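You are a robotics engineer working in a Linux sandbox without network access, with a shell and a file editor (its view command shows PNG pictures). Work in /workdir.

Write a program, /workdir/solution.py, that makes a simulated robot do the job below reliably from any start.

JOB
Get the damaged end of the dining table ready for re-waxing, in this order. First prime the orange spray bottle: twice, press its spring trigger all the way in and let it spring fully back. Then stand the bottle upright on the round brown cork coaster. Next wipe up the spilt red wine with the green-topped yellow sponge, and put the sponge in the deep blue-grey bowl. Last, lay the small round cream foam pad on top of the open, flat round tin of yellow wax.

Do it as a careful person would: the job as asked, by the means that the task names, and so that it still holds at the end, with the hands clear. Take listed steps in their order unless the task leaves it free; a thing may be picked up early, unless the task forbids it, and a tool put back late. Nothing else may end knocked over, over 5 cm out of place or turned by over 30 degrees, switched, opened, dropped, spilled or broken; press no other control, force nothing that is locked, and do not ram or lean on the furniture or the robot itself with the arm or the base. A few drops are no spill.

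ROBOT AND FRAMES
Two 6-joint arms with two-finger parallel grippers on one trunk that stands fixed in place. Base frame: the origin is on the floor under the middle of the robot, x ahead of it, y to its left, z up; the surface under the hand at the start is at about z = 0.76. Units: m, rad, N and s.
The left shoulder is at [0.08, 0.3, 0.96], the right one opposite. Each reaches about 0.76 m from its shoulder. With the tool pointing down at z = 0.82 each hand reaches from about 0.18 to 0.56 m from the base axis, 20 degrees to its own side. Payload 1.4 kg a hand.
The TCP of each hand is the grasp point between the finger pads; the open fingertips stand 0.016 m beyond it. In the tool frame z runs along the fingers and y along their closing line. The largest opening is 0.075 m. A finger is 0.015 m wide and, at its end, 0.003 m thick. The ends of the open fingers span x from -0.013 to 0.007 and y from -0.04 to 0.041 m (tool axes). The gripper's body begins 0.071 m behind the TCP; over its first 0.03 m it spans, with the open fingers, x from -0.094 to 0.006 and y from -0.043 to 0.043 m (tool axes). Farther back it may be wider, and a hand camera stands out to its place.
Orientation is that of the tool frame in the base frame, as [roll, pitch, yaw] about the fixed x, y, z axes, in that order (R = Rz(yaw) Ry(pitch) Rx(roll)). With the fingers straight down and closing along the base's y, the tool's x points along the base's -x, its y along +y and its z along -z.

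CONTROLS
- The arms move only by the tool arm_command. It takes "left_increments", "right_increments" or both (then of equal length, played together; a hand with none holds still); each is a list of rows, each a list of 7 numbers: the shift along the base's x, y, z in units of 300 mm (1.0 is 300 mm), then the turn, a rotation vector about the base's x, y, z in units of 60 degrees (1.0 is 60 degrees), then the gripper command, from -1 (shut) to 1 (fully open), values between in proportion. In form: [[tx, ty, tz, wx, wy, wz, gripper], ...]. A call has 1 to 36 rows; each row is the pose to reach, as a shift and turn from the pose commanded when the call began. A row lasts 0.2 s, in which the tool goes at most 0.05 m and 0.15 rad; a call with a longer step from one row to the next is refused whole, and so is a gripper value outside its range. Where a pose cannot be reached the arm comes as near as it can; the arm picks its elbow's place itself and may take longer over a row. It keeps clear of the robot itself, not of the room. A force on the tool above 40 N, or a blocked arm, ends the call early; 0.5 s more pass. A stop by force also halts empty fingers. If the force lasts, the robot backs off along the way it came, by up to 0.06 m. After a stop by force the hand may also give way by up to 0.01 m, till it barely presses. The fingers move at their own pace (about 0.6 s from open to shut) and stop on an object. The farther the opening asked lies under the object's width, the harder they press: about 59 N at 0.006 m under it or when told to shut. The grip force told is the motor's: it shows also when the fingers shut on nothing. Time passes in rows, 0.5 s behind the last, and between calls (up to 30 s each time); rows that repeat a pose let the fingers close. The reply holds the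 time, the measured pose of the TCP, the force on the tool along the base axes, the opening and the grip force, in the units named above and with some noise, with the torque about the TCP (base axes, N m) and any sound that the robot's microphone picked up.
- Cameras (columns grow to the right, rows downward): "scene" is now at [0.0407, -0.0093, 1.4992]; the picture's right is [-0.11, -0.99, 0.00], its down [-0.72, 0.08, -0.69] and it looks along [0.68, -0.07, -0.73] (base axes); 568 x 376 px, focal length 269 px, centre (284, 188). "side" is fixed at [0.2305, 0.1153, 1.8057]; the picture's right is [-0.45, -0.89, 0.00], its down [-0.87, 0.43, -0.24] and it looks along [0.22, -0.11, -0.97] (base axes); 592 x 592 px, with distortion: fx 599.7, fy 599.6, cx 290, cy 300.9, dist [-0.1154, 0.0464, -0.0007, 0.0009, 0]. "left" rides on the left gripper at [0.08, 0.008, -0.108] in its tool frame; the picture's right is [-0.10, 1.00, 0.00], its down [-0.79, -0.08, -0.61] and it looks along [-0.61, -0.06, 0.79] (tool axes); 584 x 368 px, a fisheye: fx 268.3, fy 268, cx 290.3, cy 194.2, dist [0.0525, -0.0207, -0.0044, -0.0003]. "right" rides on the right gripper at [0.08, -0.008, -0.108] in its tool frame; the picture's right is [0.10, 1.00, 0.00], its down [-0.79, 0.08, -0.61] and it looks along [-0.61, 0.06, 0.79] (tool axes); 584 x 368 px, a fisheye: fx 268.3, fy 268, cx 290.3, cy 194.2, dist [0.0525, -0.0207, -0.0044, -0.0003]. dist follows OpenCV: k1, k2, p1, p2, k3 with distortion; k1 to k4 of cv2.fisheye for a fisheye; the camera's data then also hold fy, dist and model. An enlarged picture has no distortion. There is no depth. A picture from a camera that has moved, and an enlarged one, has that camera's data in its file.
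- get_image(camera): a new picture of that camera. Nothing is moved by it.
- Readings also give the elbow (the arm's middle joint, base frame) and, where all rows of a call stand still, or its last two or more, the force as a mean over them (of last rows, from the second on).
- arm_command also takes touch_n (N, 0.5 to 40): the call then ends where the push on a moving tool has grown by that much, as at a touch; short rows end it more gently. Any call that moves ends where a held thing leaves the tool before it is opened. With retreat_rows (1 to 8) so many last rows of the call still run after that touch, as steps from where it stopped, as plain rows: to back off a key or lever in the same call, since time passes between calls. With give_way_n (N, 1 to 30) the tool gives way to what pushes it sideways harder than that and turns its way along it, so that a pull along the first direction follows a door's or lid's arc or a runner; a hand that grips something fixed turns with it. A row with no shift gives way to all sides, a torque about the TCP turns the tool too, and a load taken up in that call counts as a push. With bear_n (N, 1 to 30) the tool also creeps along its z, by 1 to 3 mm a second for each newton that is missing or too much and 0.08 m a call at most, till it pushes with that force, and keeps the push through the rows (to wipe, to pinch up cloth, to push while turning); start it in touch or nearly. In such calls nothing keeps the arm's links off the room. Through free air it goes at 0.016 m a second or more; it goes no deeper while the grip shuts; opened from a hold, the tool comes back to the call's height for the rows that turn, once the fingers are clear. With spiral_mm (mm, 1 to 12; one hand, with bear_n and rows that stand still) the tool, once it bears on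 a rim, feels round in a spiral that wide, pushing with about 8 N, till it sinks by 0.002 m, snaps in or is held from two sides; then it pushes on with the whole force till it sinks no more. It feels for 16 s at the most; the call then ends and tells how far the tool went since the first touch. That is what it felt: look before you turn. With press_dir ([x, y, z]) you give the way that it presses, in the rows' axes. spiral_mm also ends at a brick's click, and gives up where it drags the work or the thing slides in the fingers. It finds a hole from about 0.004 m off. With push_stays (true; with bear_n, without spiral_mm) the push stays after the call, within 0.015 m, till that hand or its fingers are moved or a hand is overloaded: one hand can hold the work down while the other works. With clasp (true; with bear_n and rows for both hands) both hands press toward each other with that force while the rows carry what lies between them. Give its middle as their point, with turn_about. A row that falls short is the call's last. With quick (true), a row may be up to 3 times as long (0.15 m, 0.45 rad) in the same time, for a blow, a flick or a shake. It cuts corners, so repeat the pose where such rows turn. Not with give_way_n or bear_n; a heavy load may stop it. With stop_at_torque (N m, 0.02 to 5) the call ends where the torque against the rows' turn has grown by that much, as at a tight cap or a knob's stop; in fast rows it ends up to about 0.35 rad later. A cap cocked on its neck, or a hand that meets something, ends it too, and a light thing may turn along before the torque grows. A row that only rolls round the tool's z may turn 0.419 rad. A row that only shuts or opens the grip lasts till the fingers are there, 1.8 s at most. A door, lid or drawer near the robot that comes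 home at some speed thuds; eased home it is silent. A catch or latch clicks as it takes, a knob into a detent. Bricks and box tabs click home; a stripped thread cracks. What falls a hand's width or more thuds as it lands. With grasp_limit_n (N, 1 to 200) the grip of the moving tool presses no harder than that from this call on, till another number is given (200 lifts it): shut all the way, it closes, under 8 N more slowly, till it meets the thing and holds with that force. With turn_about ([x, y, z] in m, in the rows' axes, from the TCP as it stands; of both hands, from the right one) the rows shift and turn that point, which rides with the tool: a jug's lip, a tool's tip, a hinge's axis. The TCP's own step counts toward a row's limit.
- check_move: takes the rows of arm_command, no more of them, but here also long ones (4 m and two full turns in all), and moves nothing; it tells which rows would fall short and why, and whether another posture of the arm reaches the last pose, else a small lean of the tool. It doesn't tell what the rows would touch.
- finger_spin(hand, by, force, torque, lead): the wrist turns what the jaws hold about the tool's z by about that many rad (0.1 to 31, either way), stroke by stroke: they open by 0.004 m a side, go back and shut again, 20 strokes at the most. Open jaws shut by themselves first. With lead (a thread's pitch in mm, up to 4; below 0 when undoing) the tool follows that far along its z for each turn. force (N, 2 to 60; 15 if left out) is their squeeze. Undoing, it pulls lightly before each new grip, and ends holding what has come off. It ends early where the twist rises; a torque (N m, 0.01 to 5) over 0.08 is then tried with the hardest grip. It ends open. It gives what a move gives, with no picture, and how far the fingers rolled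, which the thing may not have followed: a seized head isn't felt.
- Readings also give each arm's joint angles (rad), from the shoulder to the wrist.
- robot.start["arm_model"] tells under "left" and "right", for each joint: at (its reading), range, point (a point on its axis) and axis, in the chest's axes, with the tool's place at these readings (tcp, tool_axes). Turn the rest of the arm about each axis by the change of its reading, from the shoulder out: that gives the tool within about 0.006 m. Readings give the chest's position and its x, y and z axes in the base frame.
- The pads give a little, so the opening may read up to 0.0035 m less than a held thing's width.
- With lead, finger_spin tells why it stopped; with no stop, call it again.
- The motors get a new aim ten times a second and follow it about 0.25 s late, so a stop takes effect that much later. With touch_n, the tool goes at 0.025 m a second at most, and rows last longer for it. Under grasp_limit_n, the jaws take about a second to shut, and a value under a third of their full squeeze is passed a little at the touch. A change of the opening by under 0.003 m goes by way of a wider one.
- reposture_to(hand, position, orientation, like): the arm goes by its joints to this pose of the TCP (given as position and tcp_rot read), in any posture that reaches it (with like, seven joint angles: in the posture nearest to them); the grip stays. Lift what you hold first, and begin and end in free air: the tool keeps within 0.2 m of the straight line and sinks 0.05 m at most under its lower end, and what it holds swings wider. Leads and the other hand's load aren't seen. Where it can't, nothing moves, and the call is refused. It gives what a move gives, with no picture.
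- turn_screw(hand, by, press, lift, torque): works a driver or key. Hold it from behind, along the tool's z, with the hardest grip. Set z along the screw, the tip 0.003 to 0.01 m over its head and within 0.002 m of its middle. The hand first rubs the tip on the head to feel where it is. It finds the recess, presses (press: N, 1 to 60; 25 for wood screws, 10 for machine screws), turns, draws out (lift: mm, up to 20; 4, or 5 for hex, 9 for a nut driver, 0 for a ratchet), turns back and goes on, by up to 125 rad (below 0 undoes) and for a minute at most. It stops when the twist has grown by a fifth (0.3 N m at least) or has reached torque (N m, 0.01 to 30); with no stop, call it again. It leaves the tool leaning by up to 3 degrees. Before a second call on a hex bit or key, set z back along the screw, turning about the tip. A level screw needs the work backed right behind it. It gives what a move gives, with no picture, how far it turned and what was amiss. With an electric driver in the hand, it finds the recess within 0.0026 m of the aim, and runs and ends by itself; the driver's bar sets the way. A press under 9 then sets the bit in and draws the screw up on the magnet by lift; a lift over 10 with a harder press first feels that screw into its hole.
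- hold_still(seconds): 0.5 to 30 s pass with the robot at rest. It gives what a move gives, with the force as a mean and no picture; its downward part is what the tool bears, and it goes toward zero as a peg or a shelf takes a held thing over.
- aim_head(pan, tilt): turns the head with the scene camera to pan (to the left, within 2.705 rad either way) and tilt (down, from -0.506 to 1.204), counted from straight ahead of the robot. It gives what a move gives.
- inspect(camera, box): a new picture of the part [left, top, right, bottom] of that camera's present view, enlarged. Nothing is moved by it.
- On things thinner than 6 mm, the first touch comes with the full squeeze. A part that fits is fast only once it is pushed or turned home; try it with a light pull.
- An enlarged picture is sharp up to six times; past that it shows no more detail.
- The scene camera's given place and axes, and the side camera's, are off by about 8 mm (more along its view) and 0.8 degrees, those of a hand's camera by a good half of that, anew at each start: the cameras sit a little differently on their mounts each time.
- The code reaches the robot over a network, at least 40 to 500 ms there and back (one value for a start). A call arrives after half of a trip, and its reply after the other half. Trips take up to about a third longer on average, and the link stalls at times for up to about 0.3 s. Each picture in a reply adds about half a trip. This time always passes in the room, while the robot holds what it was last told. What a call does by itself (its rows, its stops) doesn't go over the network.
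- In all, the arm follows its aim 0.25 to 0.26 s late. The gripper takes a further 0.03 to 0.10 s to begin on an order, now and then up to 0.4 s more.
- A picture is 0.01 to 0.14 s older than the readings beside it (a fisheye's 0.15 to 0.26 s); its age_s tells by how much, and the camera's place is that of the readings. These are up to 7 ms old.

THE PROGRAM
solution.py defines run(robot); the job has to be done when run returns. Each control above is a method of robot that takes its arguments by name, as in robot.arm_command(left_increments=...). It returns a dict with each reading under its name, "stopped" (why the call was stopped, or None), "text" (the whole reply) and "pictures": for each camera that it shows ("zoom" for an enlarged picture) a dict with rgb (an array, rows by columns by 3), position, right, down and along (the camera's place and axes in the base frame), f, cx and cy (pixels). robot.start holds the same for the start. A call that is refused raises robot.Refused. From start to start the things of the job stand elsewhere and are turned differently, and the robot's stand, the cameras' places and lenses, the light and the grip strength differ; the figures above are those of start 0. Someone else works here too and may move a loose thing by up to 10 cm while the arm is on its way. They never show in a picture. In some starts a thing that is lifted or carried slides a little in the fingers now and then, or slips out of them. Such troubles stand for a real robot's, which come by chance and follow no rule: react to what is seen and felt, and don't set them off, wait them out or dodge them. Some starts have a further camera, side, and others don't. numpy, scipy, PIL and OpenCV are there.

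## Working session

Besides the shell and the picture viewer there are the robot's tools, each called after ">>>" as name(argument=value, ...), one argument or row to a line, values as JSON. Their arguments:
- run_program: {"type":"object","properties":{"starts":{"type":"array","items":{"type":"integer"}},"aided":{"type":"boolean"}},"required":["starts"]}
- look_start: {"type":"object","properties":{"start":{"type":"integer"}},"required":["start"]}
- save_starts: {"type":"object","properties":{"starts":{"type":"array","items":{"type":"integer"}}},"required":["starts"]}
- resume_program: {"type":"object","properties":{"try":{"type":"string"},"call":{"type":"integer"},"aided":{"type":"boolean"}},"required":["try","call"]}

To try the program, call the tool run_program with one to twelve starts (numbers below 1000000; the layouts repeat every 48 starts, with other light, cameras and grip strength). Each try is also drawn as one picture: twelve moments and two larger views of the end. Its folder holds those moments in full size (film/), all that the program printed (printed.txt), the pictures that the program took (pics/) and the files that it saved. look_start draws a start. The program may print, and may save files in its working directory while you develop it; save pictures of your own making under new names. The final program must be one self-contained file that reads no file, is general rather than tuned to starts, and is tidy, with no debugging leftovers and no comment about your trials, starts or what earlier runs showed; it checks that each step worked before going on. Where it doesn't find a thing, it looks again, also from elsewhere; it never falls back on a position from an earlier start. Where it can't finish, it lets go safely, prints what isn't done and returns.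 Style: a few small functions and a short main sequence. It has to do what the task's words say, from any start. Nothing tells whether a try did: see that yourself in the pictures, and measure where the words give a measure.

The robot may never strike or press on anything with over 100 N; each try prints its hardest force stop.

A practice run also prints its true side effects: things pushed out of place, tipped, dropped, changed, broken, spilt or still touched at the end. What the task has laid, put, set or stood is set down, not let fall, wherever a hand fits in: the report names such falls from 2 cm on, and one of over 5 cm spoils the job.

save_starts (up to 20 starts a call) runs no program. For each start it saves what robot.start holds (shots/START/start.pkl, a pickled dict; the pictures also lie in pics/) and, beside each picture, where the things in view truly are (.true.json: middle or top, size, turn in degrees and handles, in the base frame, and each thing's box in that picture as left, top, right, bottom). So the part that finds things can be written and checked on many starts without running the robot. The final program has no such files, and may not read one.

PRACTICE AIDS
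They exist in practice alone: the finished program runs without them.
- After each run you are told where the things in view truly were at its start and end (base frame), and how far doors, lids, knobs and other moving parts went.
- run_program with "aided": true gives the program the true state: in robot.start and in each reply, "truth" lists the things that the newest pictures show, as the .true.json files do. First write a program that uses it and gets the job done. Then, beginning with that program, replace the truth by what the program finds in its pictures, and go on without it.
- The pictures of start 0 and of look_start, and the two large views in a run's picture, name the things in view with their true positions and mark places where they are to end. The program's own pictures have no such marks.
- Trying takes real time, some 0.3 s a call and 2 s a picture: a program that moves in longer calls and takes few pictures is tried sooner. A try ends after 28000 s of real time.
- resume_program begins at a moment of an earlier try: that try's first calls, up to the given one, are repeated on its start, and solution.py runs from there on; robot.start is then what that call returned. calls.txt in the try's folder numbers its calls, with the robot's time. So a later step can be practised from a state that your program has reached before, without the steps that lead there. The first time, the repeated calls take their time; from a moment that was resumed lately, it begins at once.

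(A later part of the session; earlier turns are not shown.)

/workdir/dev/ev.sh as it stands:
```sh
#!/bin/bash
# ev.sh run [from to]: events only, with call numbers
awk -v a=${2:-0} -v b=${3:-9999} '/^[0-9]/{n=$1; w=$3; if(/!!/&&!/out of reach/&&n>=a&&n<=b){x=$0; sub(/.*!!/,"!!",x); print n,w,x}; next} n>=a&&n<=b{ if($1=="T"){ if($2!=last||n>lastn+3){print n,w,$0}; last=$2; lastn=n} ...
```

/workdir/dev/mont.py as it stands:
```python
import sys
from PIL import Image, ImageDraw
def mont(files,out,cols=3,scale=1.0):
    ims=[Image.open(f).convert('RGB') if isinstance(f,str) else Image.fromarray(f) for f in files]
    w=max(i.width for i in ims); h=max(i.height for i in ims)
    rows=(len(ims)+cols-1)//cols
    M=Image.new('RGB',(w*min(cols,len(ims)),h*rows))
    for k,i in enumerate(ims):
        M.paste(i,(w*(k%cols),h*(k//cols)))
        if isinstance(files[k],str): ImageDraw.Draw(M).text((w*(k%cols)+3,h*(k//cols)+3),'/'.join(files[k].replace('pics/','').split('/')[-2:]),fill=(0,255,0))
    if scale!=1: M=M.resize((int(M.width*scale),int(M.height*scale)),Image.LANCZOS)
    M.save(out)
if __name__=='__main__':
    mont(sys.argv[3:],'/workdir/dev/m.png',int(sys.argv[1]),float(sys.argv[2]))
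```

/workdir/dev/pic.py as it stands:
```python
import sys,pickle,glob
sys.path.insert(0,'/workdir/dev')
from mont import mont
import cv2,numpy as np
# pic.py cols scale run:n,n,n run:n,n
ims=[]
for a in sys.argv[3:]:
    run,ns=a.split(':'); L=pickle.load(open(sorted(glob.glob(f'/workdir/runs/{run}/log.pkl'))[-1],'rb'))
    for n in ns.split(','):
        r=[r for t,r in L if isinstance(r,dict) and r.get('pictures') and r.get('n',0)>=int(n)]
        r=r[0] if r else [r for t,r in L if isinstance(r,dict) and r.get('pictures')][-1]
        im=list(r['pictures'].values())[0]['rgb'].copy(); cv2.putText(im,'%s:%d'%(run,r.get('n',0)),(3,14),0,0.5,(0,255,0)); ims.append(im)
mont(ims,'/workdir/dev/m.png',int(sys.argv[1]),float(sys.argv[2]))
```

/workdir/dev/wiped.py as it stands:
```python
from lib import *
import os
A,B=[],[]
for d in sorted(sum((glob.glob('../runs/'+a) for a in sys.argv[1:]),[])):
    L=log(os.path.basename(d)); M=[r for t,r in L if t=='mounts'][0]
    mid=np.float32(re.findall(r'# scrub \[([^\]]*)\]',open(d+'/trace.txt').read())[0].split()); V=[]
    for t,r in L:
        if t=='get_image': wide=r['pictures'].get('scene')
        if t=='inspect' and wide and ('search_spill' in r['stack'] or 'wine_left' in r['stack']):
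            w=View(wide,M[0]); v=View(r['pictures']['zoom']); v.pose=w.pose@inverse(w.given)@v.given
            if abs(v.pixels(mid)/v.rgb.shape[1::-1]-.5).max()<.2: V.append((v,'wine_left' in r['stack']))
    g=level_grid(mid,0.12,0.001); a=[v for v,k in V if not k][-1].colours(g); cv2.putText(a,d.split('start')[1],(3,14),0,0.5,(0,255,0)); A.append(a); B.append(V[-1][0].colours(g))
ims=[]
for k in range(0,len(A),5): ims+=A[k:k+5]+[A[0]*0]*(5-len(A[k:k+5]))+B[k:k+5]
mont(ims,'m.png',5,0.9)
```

```bash
cd /workdir/dev; cat > tr.sh <<'E'
#!/bin/bash
# tr.sh run [before after]: events round each trouble
for t in $(grep -n "TROUBLE\|force on the tool\|above 40" ../runs/$1/trace.txt | cut -d: -f1); do c=$(head -$t ../runs/$1/trace.txt | grep '^[0-9]' | tail -1 | awk '{print $1}'); echo "== $1 @$c"; ./ev.sh $1 $((c-${2:-12})) $((c+${3:-2})); done
E
chmod +x tr.sh; for n in 281 282 284 289; do ./tr.sh 037_start$n; done; grep -h "!!" ../runs/037_start289/trace.txt | cut -c1-260; python3 wiped.py '037_start*'; for d in ../runs/037*; do grep -A1 "grasp_limit_n=10\|grasp_limit_n=5" $d/trace.txt | grep "pick_up>jaws" | grep limit | sed 's/.*gap //; s/\/.*//' | tr '\n' ' '; echo $d; done
```

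```text
== 037_start281 @162
152 # at home bottle .007
155 # spill [.254 .274 .76] 3457 .671
158 # direct [1.836 7.706]
158 # grip sponge left 73 [[-.506 .368 2.204 .423 .095 .569]]
162 # moved sponge [.021 -.006 -.003]
162 # TROUBLE the sponge has been moved
== 037_start281 @172
162 # moved sponge [.021 -.006 -.003]
162 # TROUBLE the sponge has been moved
168 # direct [1.836 7.691]
168 # grip sponge left 80 [[-.443 .268 2.368 .222 .206 .612]]
172 # moved sponge [.021 -.006 -.003]
172 # TROUBLE the sponge has been moved
== 037_start282 @110
99 # track bottle [.003 -.002 .005] [-3. 4. 3.] .848 .699
104 # track bottle [.001 .001 -.001] [-4. 1. 1.] .779 .74
107 put_home>pick_up>jaws T bot [.406, .253, .873] 170.0 2
110 # TROUBLE the bottle is not held well
== 037_start282 @141
129 # track bottle [. -.001 .007] [-4. 2. 2.] .884 .636
134 # track bottle [.003 -.001 -.002] [-4. 1. 1.] .906 .664
137 put_home>pick_up>jaws T bot [.401, .259, .873] 170.0 3
140 # bring .875 [[-.137 .474 1.47 .33 -.105 -.088]] [.003 -.003 .005]
141 hover_home>bring>travel !! stopped in row 15 (left hand): the held thing left the tool; the commanded pose is now the measured
141 # TROUBLE the bottle is not held well
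== 037_start284 @68
57 reach_for>pick_up>line !! stopped in row 14 (right hand): the arm was blocked; the commanded pose is now the measured one ['sto
57 reach_for>pick_up>line T bot [.356, .21, .881] 67.0 7
60 pick_up>settle>line !! stopped in row 1 (right hand): the arm was blocked; the commanded pose is now the measured one ['stopped
61 pick_up>settle>line !! stopped in row 3 (right hand): the arm was blocked; the commanded pose is now the measured one ['stopped
62 pick_up>settle>line !! stopped in row 3 (right hand): the arm was blocked; the commanded pose is now the measured one ['stopped
63 pick_up>settle>line !! stopped in row 3 (right hand): the arm was blocked; the commanded pose is now the measured one ['stopped
65 # bring .446 [[1.13 .836 .933 .737 .9 .814]] [-.011 .022 .025]
68 # TROUBLE out of reach, approached as far as the arm can: row 1 (row 1: the arm can't take that pose from this posture; short b
68 # bring 2.841 [[1.074 .592 1.415 .159 .47 .298]] [-.011 .022 .025]
== 037_start284 @197
185 wipe_spill>pick_up>line T spo [.475, -.065, .781] .798
186 # bring .157 [[.768 1.148 .813 1.177 .175 1.553]] [.004 .015 .005]
187 # scrub [.419 .063 .76] [.042 .044 .035] [-.06 -.06 .] [.035 .035 .]
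192 # bring .887 [[.557 .717 1.491 .785 .092 .55]] [.004 .015 .005]
197 # wine left 45 .0
197 # bring inf [[.777 1.439 .24 1.588 -.122 -2.372]] [.004 .015 .005]
197 # TROUBLE the sponge cannot be brought to its place with this grip
197 # bring .71 [[.502 .902 1.292 .794 .084 .495]] [.004 .015 .005]
198 let_go>bring>travel T spo [.464, -.085, .795] .815
== 037_start289 @149
140 # track sponge [-. -.002 .] [. -. .] .951 1.0
143 close_in>settle>line T spo [.623, -.034, .776] .792
149 reach_for>pick_up>jaws !! stopped in row 1 (right hand): the force on the tool passed its limit at 40 N (the readings are from
149 reach_for>pick_up>jaws T spo [.625, -.033, .776] .792
57 98.8 prime_bottle>press>jaws R n2 d[ 0. -0.  0.] p[ 0.397 -0.008  0.91 ] F[ 0.1 -1.4  0.9] gap 0.0526/22.0 grasp_limit_n=26 !!  ['heard: click']
67 109.7 prime_bottle>press>jaws R n2 d[-0. -0.  0.] p[ 0.393 -0.008  0.91 ] F[ 0.2 -0.7  0.9] gap 0.0528/22.1 grasp_limit_n=26 !!  ['heard: click']
149 232.9 reach_for>pick_up>jaws R n2 d[0. 0. 0.] p[ 0.617 -0.03   0.792] F[0.6 0.7 1. ] gap 0.0729/0.1 grasp_limit_n=10 !! stopped in row 1 (right hand): the force on the tool passed its limit at 40 N (the readings are from after the stop); the commanded pose
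0.0464 0.0464 0.0473 0.0473 ../runs/037_start274
0.0499 0.0499 0.0445 0.0445 0.0490 0.0456 0.0454 ../runs/037_start280
0.0503 0.0503 0.0481 0.0481 ../runs/037_start281
0.0458 0.0458 0.0386 0.0386 ../runs/037_start282
0.0454 0.0454 0.0474 0.0474 ../runs/037_start283
0.0479 0.0479 0.0465 0.0465 0.0449 0.0449 ../runs/037_start284
0.0424 0.0424 0.0463 0.0463 ../runs/037_start285
0.0465 0.0465 0.0478 0.0478 ../runs/037_start286
0.0729 0.0254 0.0254 0.0469 0.0469 0.0455 0.0455 ../runs/037_start289
0.0454 0.0454 0.0480 0.0480 ../runs/037_start322
```

View /workdir/dev/m.png

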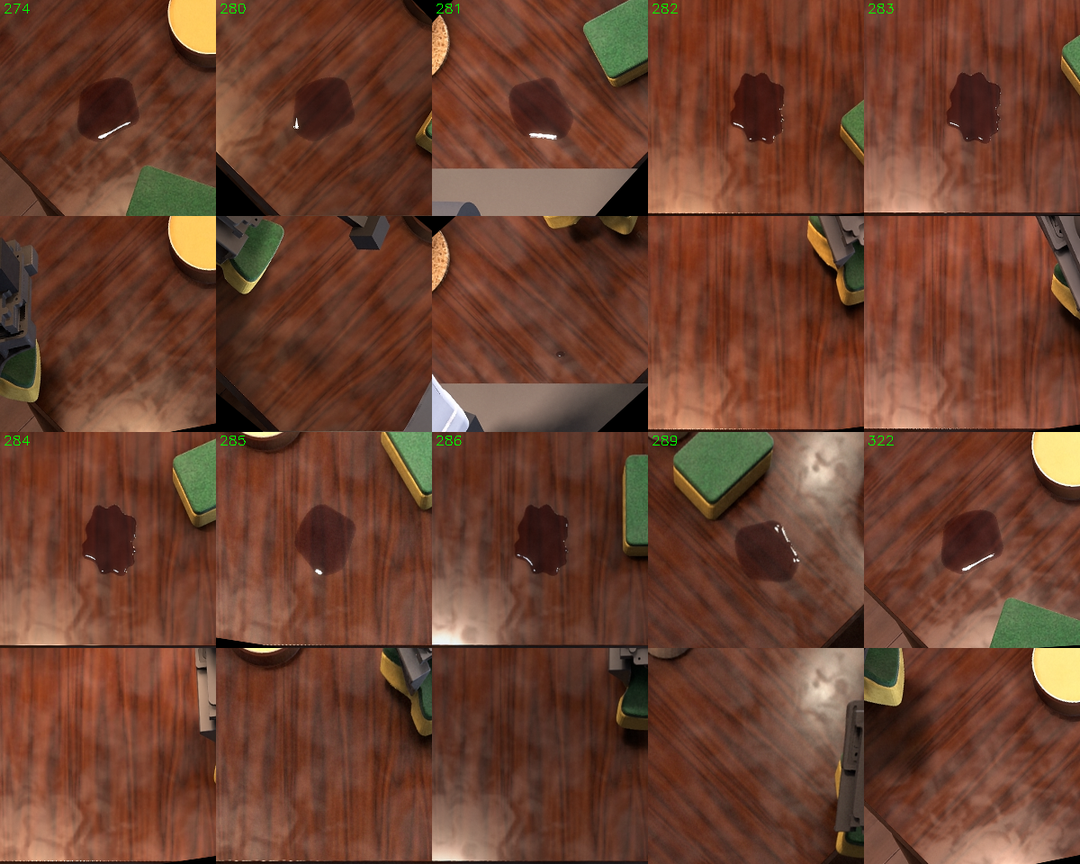

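```bash
cd /workdir/dev && sed -n '/^92 /,/^94 /p;/^104 /,/^113 /p;/^134 /,/^146 /p' ../runs/037_start282/trace.txt | grep -v "# search\|# travel" | cut -c1-170; ./ev.sh 037_start282 146 200 | head -24; sed -n '/^140 /,/^156 /p' ../runs/037_start289/trace.txt | cut -c1-170; python3 pic.py 3 0.75 037_start282:104,108,138 037_start289:140,150,158
```

```text
92  <genexpr>>look_toward>view get_image camera=scene
93  examine>close_up>view inspect camera=scene box=[233.24 105.69 341.87 223.1 ]
   # direct [ 0.84  22.054]
   # grip bottle left 27 [[-0.119 -0.187  2.156  0.475  0.022  0.027]]
94 153.8 pick_up>reach_for>travel L n21 d[  42.8  -36.  -382. ] p[0.355 0.264 1.025] F[0.7 0.9 2.6] gap 0.0745/0.0 
104  close_in>track>view get_image camera=left
   # track bottle [ 0.001  0.001 -0.001] [-4.  1.  1.] 0.779 0.74
105 165.9 close_in>settle>line L n7 d[ 23.8  -2.9 -27.9] p[0.404 0.255 0.977] F[-0.7  0.2  2.2] gap 0.0745/0.0 
106 166.8 close_in>settle>line L n1 d[-1.3 -0.8 -4.9] p[0.402 0.255 0.971] F[0.4 0.  2.5] gap 0.0745/0.1 
107 168.3 put_home>pick_up>jaws L n2 d[-0.  0. -0.] p[0.402 0.249 0.971] F[-0.6 -0.8  0.6] gap 0.0239/55.2 grasp_limit_n=200
      T bot [0.406, 0.253, 0.873] 170.0 2
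108 169.3 put_home>pick_up>jaws L n2 d[-0.  0. -0.] p[0.402 0.249 0.971] F[-1.2  0.4 -0.1] gap 0.0239/55.5 grasp_limit_n=200
109  put_home>pick_up>peek get_image camera=left
110 172.3 put_home>pick_up>line L n10 d[13.  -6.8 59.7] p[0.413 0.248 1.022] F[ 0.8 -0.9  0.1] gap 0.0000/42.4 
      T bot [0.401, 0.262, 0.873] 170.0 1
   # TROUBLE the bottle is not held well
111 173.8 let_go>withdraw>jaws L n2 d[0. 0. 0.] p[0.414 0.248 1.023] F[ 0.3  0.8 -1.4] gap 0.0743/0.0 grasp_limit_n=200
      T bot [0.401, 0.261, 0.872] 170.0 0
112 175.9 let_go>withdraw>line L n7 d[-1.3  0.5 49.7] p[0.413 0.248 1.077] F[-2.6  1.7 -2.7] gap 0.0743/0.0 
113 180.6 withdraw>park>travel L n19 d[-103.1   52.3  324.9] p[0.311 0.299 1.403] F[-0.1  1.4  1.2] gap 0.0743/0.0 
134  close_in>track>view get_image camera=left
   # track bottle [ 0.003 -0.001 -0.002] [-4.  1.  1.] 0.906 0.664
135 209.7 close_in>settle>line L n8 d[ 30.7  -5.3 -24.7] p[0.398 0.259 0.978] F[-0.5  0.2  1.5] gap 0.0743/0.0 
136 210.6 close_in>settle>line L n1 d[-1.4 -0.8 -4.4] p[0.397 0.258 0.973] F[-0.2  1.5  1.9] gap 0.0743/0.1 
137 212.0 put_home>pick_up>jaws L n2 d[0. 0. 0.] p[0.396 0.254 0.973] F[0.4 0.2 2. ] gap 0.0237/55.0 grasp_limit_n=200
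      T bot [0.401, 0.259, 0.873] 170.0 3
138 213.1 put_home>pick_up>jaws L n2 d[0. 0. 0.] p[0.396 0.254 0.973] F[0.5 0.6 1.6] gap 0.0237/55.2 grasp_limit_n=200
139  put_home>pick_up>peek get_image camera=left
140 216.2 put_home>pick_up>line L n11 d[14.  -6.1 66.4] p[0.396 0.255 1.008] F[-2.7  0.1 -6.7] gap 0.0233/55.2 
      T bot [0.381, 0.263, 0.874] 169.0 3
   # bring 0.875 [[-0.137  0.474  1.47   0.33  -0.105 -0.088]] [ 0.003 -0.003  0.005]
141 221.8 hover_home>bring>travel L n29 d[204.6 -13.9   5. ] p[0.479 0.247 1.03 ] F[ 4.3 -1.9  2.8] gap 0.0000/42.6  !! stopped in row 15 (left hand): the held thing left
      T bot [0.434, 0.251, 0.873] 172.0 2
   # TROUBLE the bottle is not held well
142 223.4 let_go>withdraw>jaws L n2 d[-0.  0.  0.] p[0.479 0.247 1.029] F[ 2.5 -0.8  0.7] gap 0.0750/0.0 grasp_limit_n=200
      T bot [0.435, 0.254, 0.872] 172.0 0
143 225.6 let_go>withdraw>line L n7 d[-0.7 -0.1 53.6] p[0.478 0.247 1.08 ] F[-2.4  0.3 -1.4] gap 0.0750/0.0 
144 230.2 withdraw>park>travel L n18 d[-167.9   52.9  319.1] p[0.311 0.299 1.404] F[ 0.6 -2.1  4. ] gap 0.0750/0.2 
145 231.0 let_go>withdraw>park L n1 d[-0.  0.  0.] p[0.311 0.299 1.404] F[0.7 0.6 1.9] gap 0.0750/0.1 
146 232.2 find><genexpr>>look_toward aim_head pan=0.43 tilt=0.93
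151 # at home bottle .175
154 # direct [.84 20.455]
154 # grip bottle left 37 [[-.119 -.278 2.447 -.074 .011 .007]]
158 # moved bottle [-. -. .]
160 # track bottle [-.004 -.001 .009] [-5. 2. -.] .774 .568
165 # track bottle [.002 -. -.002] [-5. 1. 1.] .792 .581
167 put_home>pick_up>jaws T bot [.435, .253, .873] 170.0 3
171 # bring .875 [[-.069 .387 1.715 -. .166 .097]] [-.002 -.001 .007]
175 # moved coaster [-. -. -.]
190 # at home bottle .014
193 # spill [.423 .063 .76] 3564 .654
196 # direct [6.856 .843]
196 # grip sponge right 31 [[.603 .503 2.023 .268 -.027 -.074]]
200 # moved sponge [. -. -.001]
140  close_in>track>view get_image camera=right
   # track sponge [-0.    -0.002  0.   ] [ 0. -0.  0.] 0.951 1.0
141 224.9 close_in>settle>line R n2 d[ 5.8 -4.4 -6.1] p[ 0.6   -0.026  0.815] F[-0.2  1.5  1.5] gap 0.0748/0.1 
142 225.8 close_in>settle>line R n1 d[-1.5 -1.  -5.1] p[ 0.598 -0.027  0.808] F[-0.3  0.6  1.2] gap 0.0748/0.0 
143 227.7 close_in>settle>line R n6 d[ 18.5  -7.1 -19.6] p[ 0.614 -0.032  0.792] F[-7.7 -3.7  1.6] gap 0.0749/0.2 
      T spo [0.623, -0.034, 0.776] 0.792
144 228.5 close_in>settle>line R n1 d[ 2.3 -2.3 -2.7] p[ 0.615 -0.031  0.791] F[-11.3  -5.2   3.4] gap 0.0749/0.1 
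145 229.4 close_in>settle>line R n1 d[ 1.6 -2.3 -2.3] p[ 0.615 -0.031  0.791] F[-9.2 -1.6  5. ] gap 0.0749/0.1 
146 230.2 close_in>settle>line R n1 d[ 1.1 -2.1 -1.9] p[ 0.615 -0.031  0.791] F[-7.5 -0.8  6.8] gap 0.0749/0.1 
147 231.1 close_in>settle>line R n1 d[ 0.9 -1.8 -1.5] p[ 0.615 -0.031  0.791] F[-2.8  2.5  6.6] gap 0.0749/0.2 
148 232.0 close_in>settle>line R n1 d[ 0.8 -1.8 -1.6] p[ 0.616 -0.032  0.791] F[-12.   -4.7   6.4] gap 0.0749/0.5 
149 232.9 reach_for>pick_up>jaws R n2 d[0. 0. 0.] p[ 0.617 -0.03   0.792] F[0.6 0.7 1. ] gap 0.0729/0.1 grasp_limit_n=10 !! stopped in row 1 (right hand): the force on th
      T spo [0.625, -0.033, 0.776] 0.792
150 238.0 reach_for>pick_up>jaws R n2 d[0. 0. 0.] p[ 0.618 -0.03   0.794] F[1.4 0.9 0.5] gap 0.0254/6.8 grasp_limit_n=10
      T spo [0.632, -0.029, 0.779] 0.799
151 239.1 reach_for>pick_up>jaws R n2 d[0. 0. 0.] p[ 0.618 -0.03   0.794] F[2.3 1.8 0.8] gap 0.0254/6.9 grasp_limit_n=10
152  reach_for>pick_up>peek get_image camera=right
153 240.8 reach_for>pick_up>line R n4 d[ 2.7  0.3 21. ] p[ 0.617 -0.032  0.799] F[ 3.3  2.6 -2. ] gap 0.0253/6.5 
      T spo [0.631, -0.029, 0.781] 0.804
154 242.3 pick_up>settle>line R n2 d[ 1.1  1.7 12.2] p[ 0.617 -0.031  0.812] F[-1.3 -1.3 -0.9] gap 0.0226/6.4 
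      T spo [0.632, -0.028, 0.794] 0.818
   # bring 0.34 [[ 0.266  1.151  1.003  0.201 -0.132  0.476]] [ 0.002 -0.005  0.   ]
   # travel 51 5.006 -0.002 0.021
155 247.8 reach_for>bring>travel R n20 d[ 45.6 -63.  -17.4] p[ 0.668 -0.092  0.816] F[2.7 0.4 1.9] gap 0.0226/7.5 
      T spo [0.676, -0.079, 0.801] 0.824
156 249.1 set_down>settle>line R n3 d[ -1.3  -4.  -15.7] p[ 0.666 -0.095  0.799] F[-1.3  0.4  1.9] gap 0.0226/6.5 
```

View /workdir/dev/m.png

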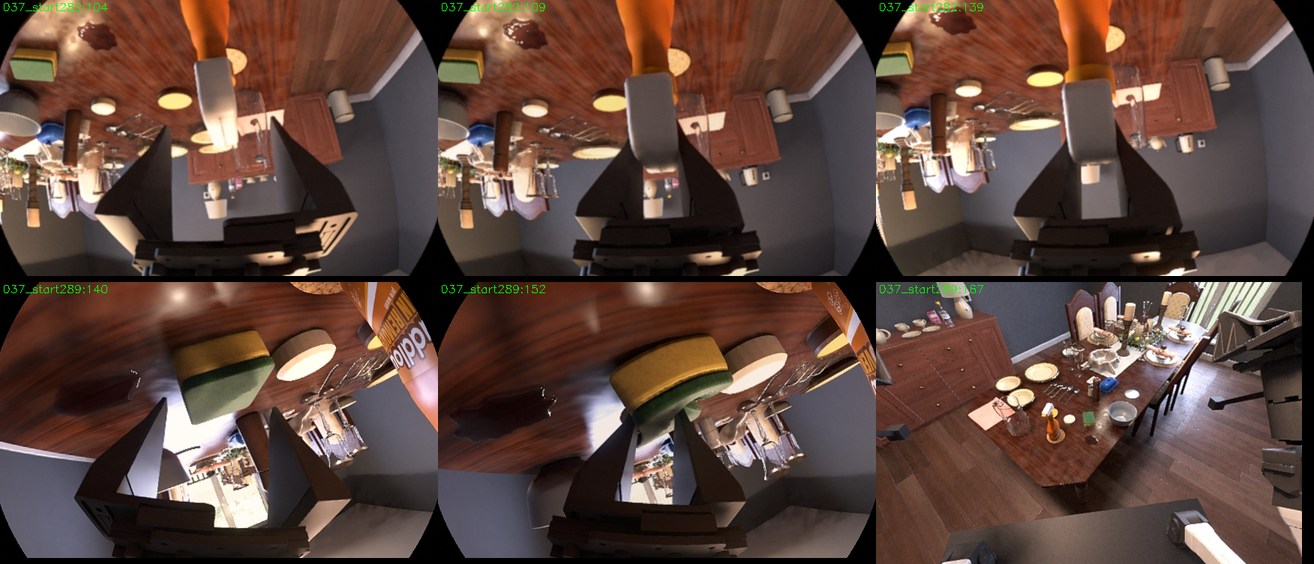

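```bash
cd /workdir/dev && python3 final.py && wc ../solution.py && cp ../solution.py final_v2.py && rm -rf src_v2 && cp -r src src_v2 && diff final_v1.py final_v2.py | grep '^>' | cut -c1-170 | head -130
```

```text
1291 lines; longest 151
 1290  8716 67358 ../solution.py
>            "sponge": [(1, (17, 110, 60), (35, 255, 255)), (1, (35, 60, 25), (85, 255, 255))],
>         """The joint angles that come nearest to each of the tool poses. At a limit of the wrist the turn yields, not the place."""
>         places, q = np.reshape(poses, (-1, 4, 4))[:, :3, 3], joints(self.base, poses)
>         for _ in range(8 * (joint_room(q).min() < 0)):
>             q = joints(self.base, pose(places, frames(self.base, (q + within_limits(q)) / 2)[3][:, :3, :3]))
>         return within_limits(q)
>         goal = pose(goal[:3, 3], self.nearest(goal)[0, :3, :3])
>     """A picture, brightened by gain if it is dark, and its camera; mount is the measured correction of the camera's given pose."""
>     def __init__(self, picture, mount=np.eye(4), gain=None):
>         self.gain = gain or max(1, 215 / max(np.percentile(picture["rgb"].max(-1), 99.7), 30))
>         self.rgb = cv2.convertScaleAbs(picture["rgb"], alpha=self.gain)
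>     def view(self, camera, box=None, gain=None):
>         view = View(reply["pictures"]["zoom" if box else camera], mount, gain)
>         view = self.view(wide.camera, np.r_[np.clip(pixels.min(0), 0, size - 30), np.clip(pixels.max(0), 30, size)].tolist(), wide.gain)
> def tops(scene, name):
>     """Points all over a thing."""
>     spread = lambda points: points if name == "bowl" else np.vstack([points, (points[::2, None] + points[1::2]).reshape(-1, 3) / 2])
>     return carry(scene.places[name], np.vstack([spread(points) for _, points in SHAPES[name]]))
> 
> 
> def columns(points):
>     """Points that fill the room between these and the table."""
>     points = (thin(points) - np.outer(np.arange(0, 0.3, 0.012), [0, 0, 1])[:, None]).reshape(-1, 3)
>     return thin(points[points[:, 2] > TABLE])
> 
> 
> def obstacles(scene, arm, ignore=()):
>     """A search tree of all that stands on the table, with the robot's plate (and its margin), pole and other arm."""
>     things = np.vstack([scene.clutter] + [tops(scene, name) for name in set(scene.places) - {*ignore, arm.held}])
>     return cKDTree(np.vstack([columns(things), plate, skin(balls)]))
> def brushing(scene, arm, ways):
>     """A further cost for each way that passes near the bottle, which topples at the lightest touch."""
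>     if "bottle" not in set(scene.places) - {arm.held}:
>         return 0
>     tree = cKDTree(columns(tops(scene, "bottle")))
>     return np.array([8e4 * max(min(apart[0], apart[-1], 0.06) - apart.min(), 0) ** 2 for apart in (clearance(tree, arm, way) for way in ways)])
> 
> 
>     best = np.argmin(costs + brushing(scene, arm, ways))
> TIP, BRINK, NEAR = shift(z=-0.016), shift(z=-0.028), shift(z=-0.037)
> EYE = np.array([0.08, 0, -0.108])
> STAND_OFF = {"bottle": shift(z=-0.07), "sponge": shift(z=-0.05), "pad": shift(z=-0.05)}
>     return cost + awkwardness(tree, arm, tools, weight) + 0.5 * awkwardness(tree, arm, tools @ STAND_OFF[name])
>     good = np.argsort(direct, axis=None)[:np.sum(direct < direct.min() + 0.6)]
>     which, k = np.unravel_index(good[scene.failures % len(good)], direct.shape)
>     travel(scene, arm, joints(arm.base, place @ grip @ STAND_OFF[name])[0])
>     if length(between(arm.tool, arm.aim)[0]) > 0.03:
>         raise Trouble(f"the {arm.side} hand is held up on its way")
>     for back, within, reach in [(STAND_OFF[name], 0.006, 0.04)] + [(NEAR, 0.002, 0.012)] * 2:
>         arm.settle(place @ grip @ back, within)
>         if back is NEAR and length((inverse(place @ grip) @ arm.tool)[:2, 3]) < 0.007:
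>             break
>     if name != "bottle":
>         arm.settle(goal @ BRINK, 0.0015, 0.008, 2)
>     arm.settle(goal, 0.002 if name == "bottle" else 0.004, 0.008)
>     name, arm.held, low = arm.held, None, arm.aim
>     if name:
>         scene.places[name] = inverse(arm.bias) @ arm.tool @ inverse(arm.grip)
>     exits = arm.nearest(shift(z=np.array([0.055, 0.032, 0])) @ arm.tool @ shift(z=np.array([0, -0.032, -0.062])))
>     arm.line(exits[np.minimum(apart, 0.022).argmax()], 0.012)
>     if name == "sponge":
>         shed(arm, low, arm.aim)
> def shed(arm, low, high):
>     """A sponge can wedge between open fingers and rise with them: feel for it, and if it is there, set it down again."""
>     for _ in range(3):
>         arm.jaws(0.008, 8)
>         wedged = arm.gap > 0.014
>         if wedged:
>             arm.line(shift(z=0.012) @ low, 0.01)
>         arm.jaws(OPEN)
>         if not wedged:
>             break
>         arm.line(shift(z=0.03) @ high, 0.012)
> 
> 
>         straddle(scene, arm, 0)
>     """Centre the open fingers, at rise above the grip's height, about trigger and collar, which may have slid on the table."""
>     expected = pose((scene.places["bottle"] @ arm.grip)[:3, 3], arm.tool[:3, :3]) @ inverse(arm.grip)
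>     seen = track(scene, arm, "bottle", expected, COLLAR, 0.015)
>     if seen is not None:
>         off, sight = carry(seen, COLLAR) - [carry(expected, COLLAR), carry(arm.tool, EYE)]
>         scene.places["bottle"] = pose(np.clip(off - sight * off[2] / sight[2], -0.008, 0.008)) @ scene.places["bottle"]
>     arm.settle(pose((scene.places["bottle"] @ arm.grip)[:3, 3] + (0, 0, rise), arm.tool[:3, :3]), 0.002, 0.005, 4)
>     straddle(scene, arm, 0.0045)
> def in_bowl(scene):
>     """Whether the sponge's colours show inside the bowl, however it lies there."""
>     bowl = find(scene, "bowl")[:3, 3]
>     view = scene.hide_things(scene.close_up(scene.look_toward(bowl), bowl, 0.13), "sponge")
>     return sample(view.mask("sponge") * view.open, view.pixels(level_grid(bowl, 0.04, 0.002, TABLE + 0.06))).mean() > 0.15
> 
> 
>     if name == "sponge" and in_bowl(scene):
>         return True
```

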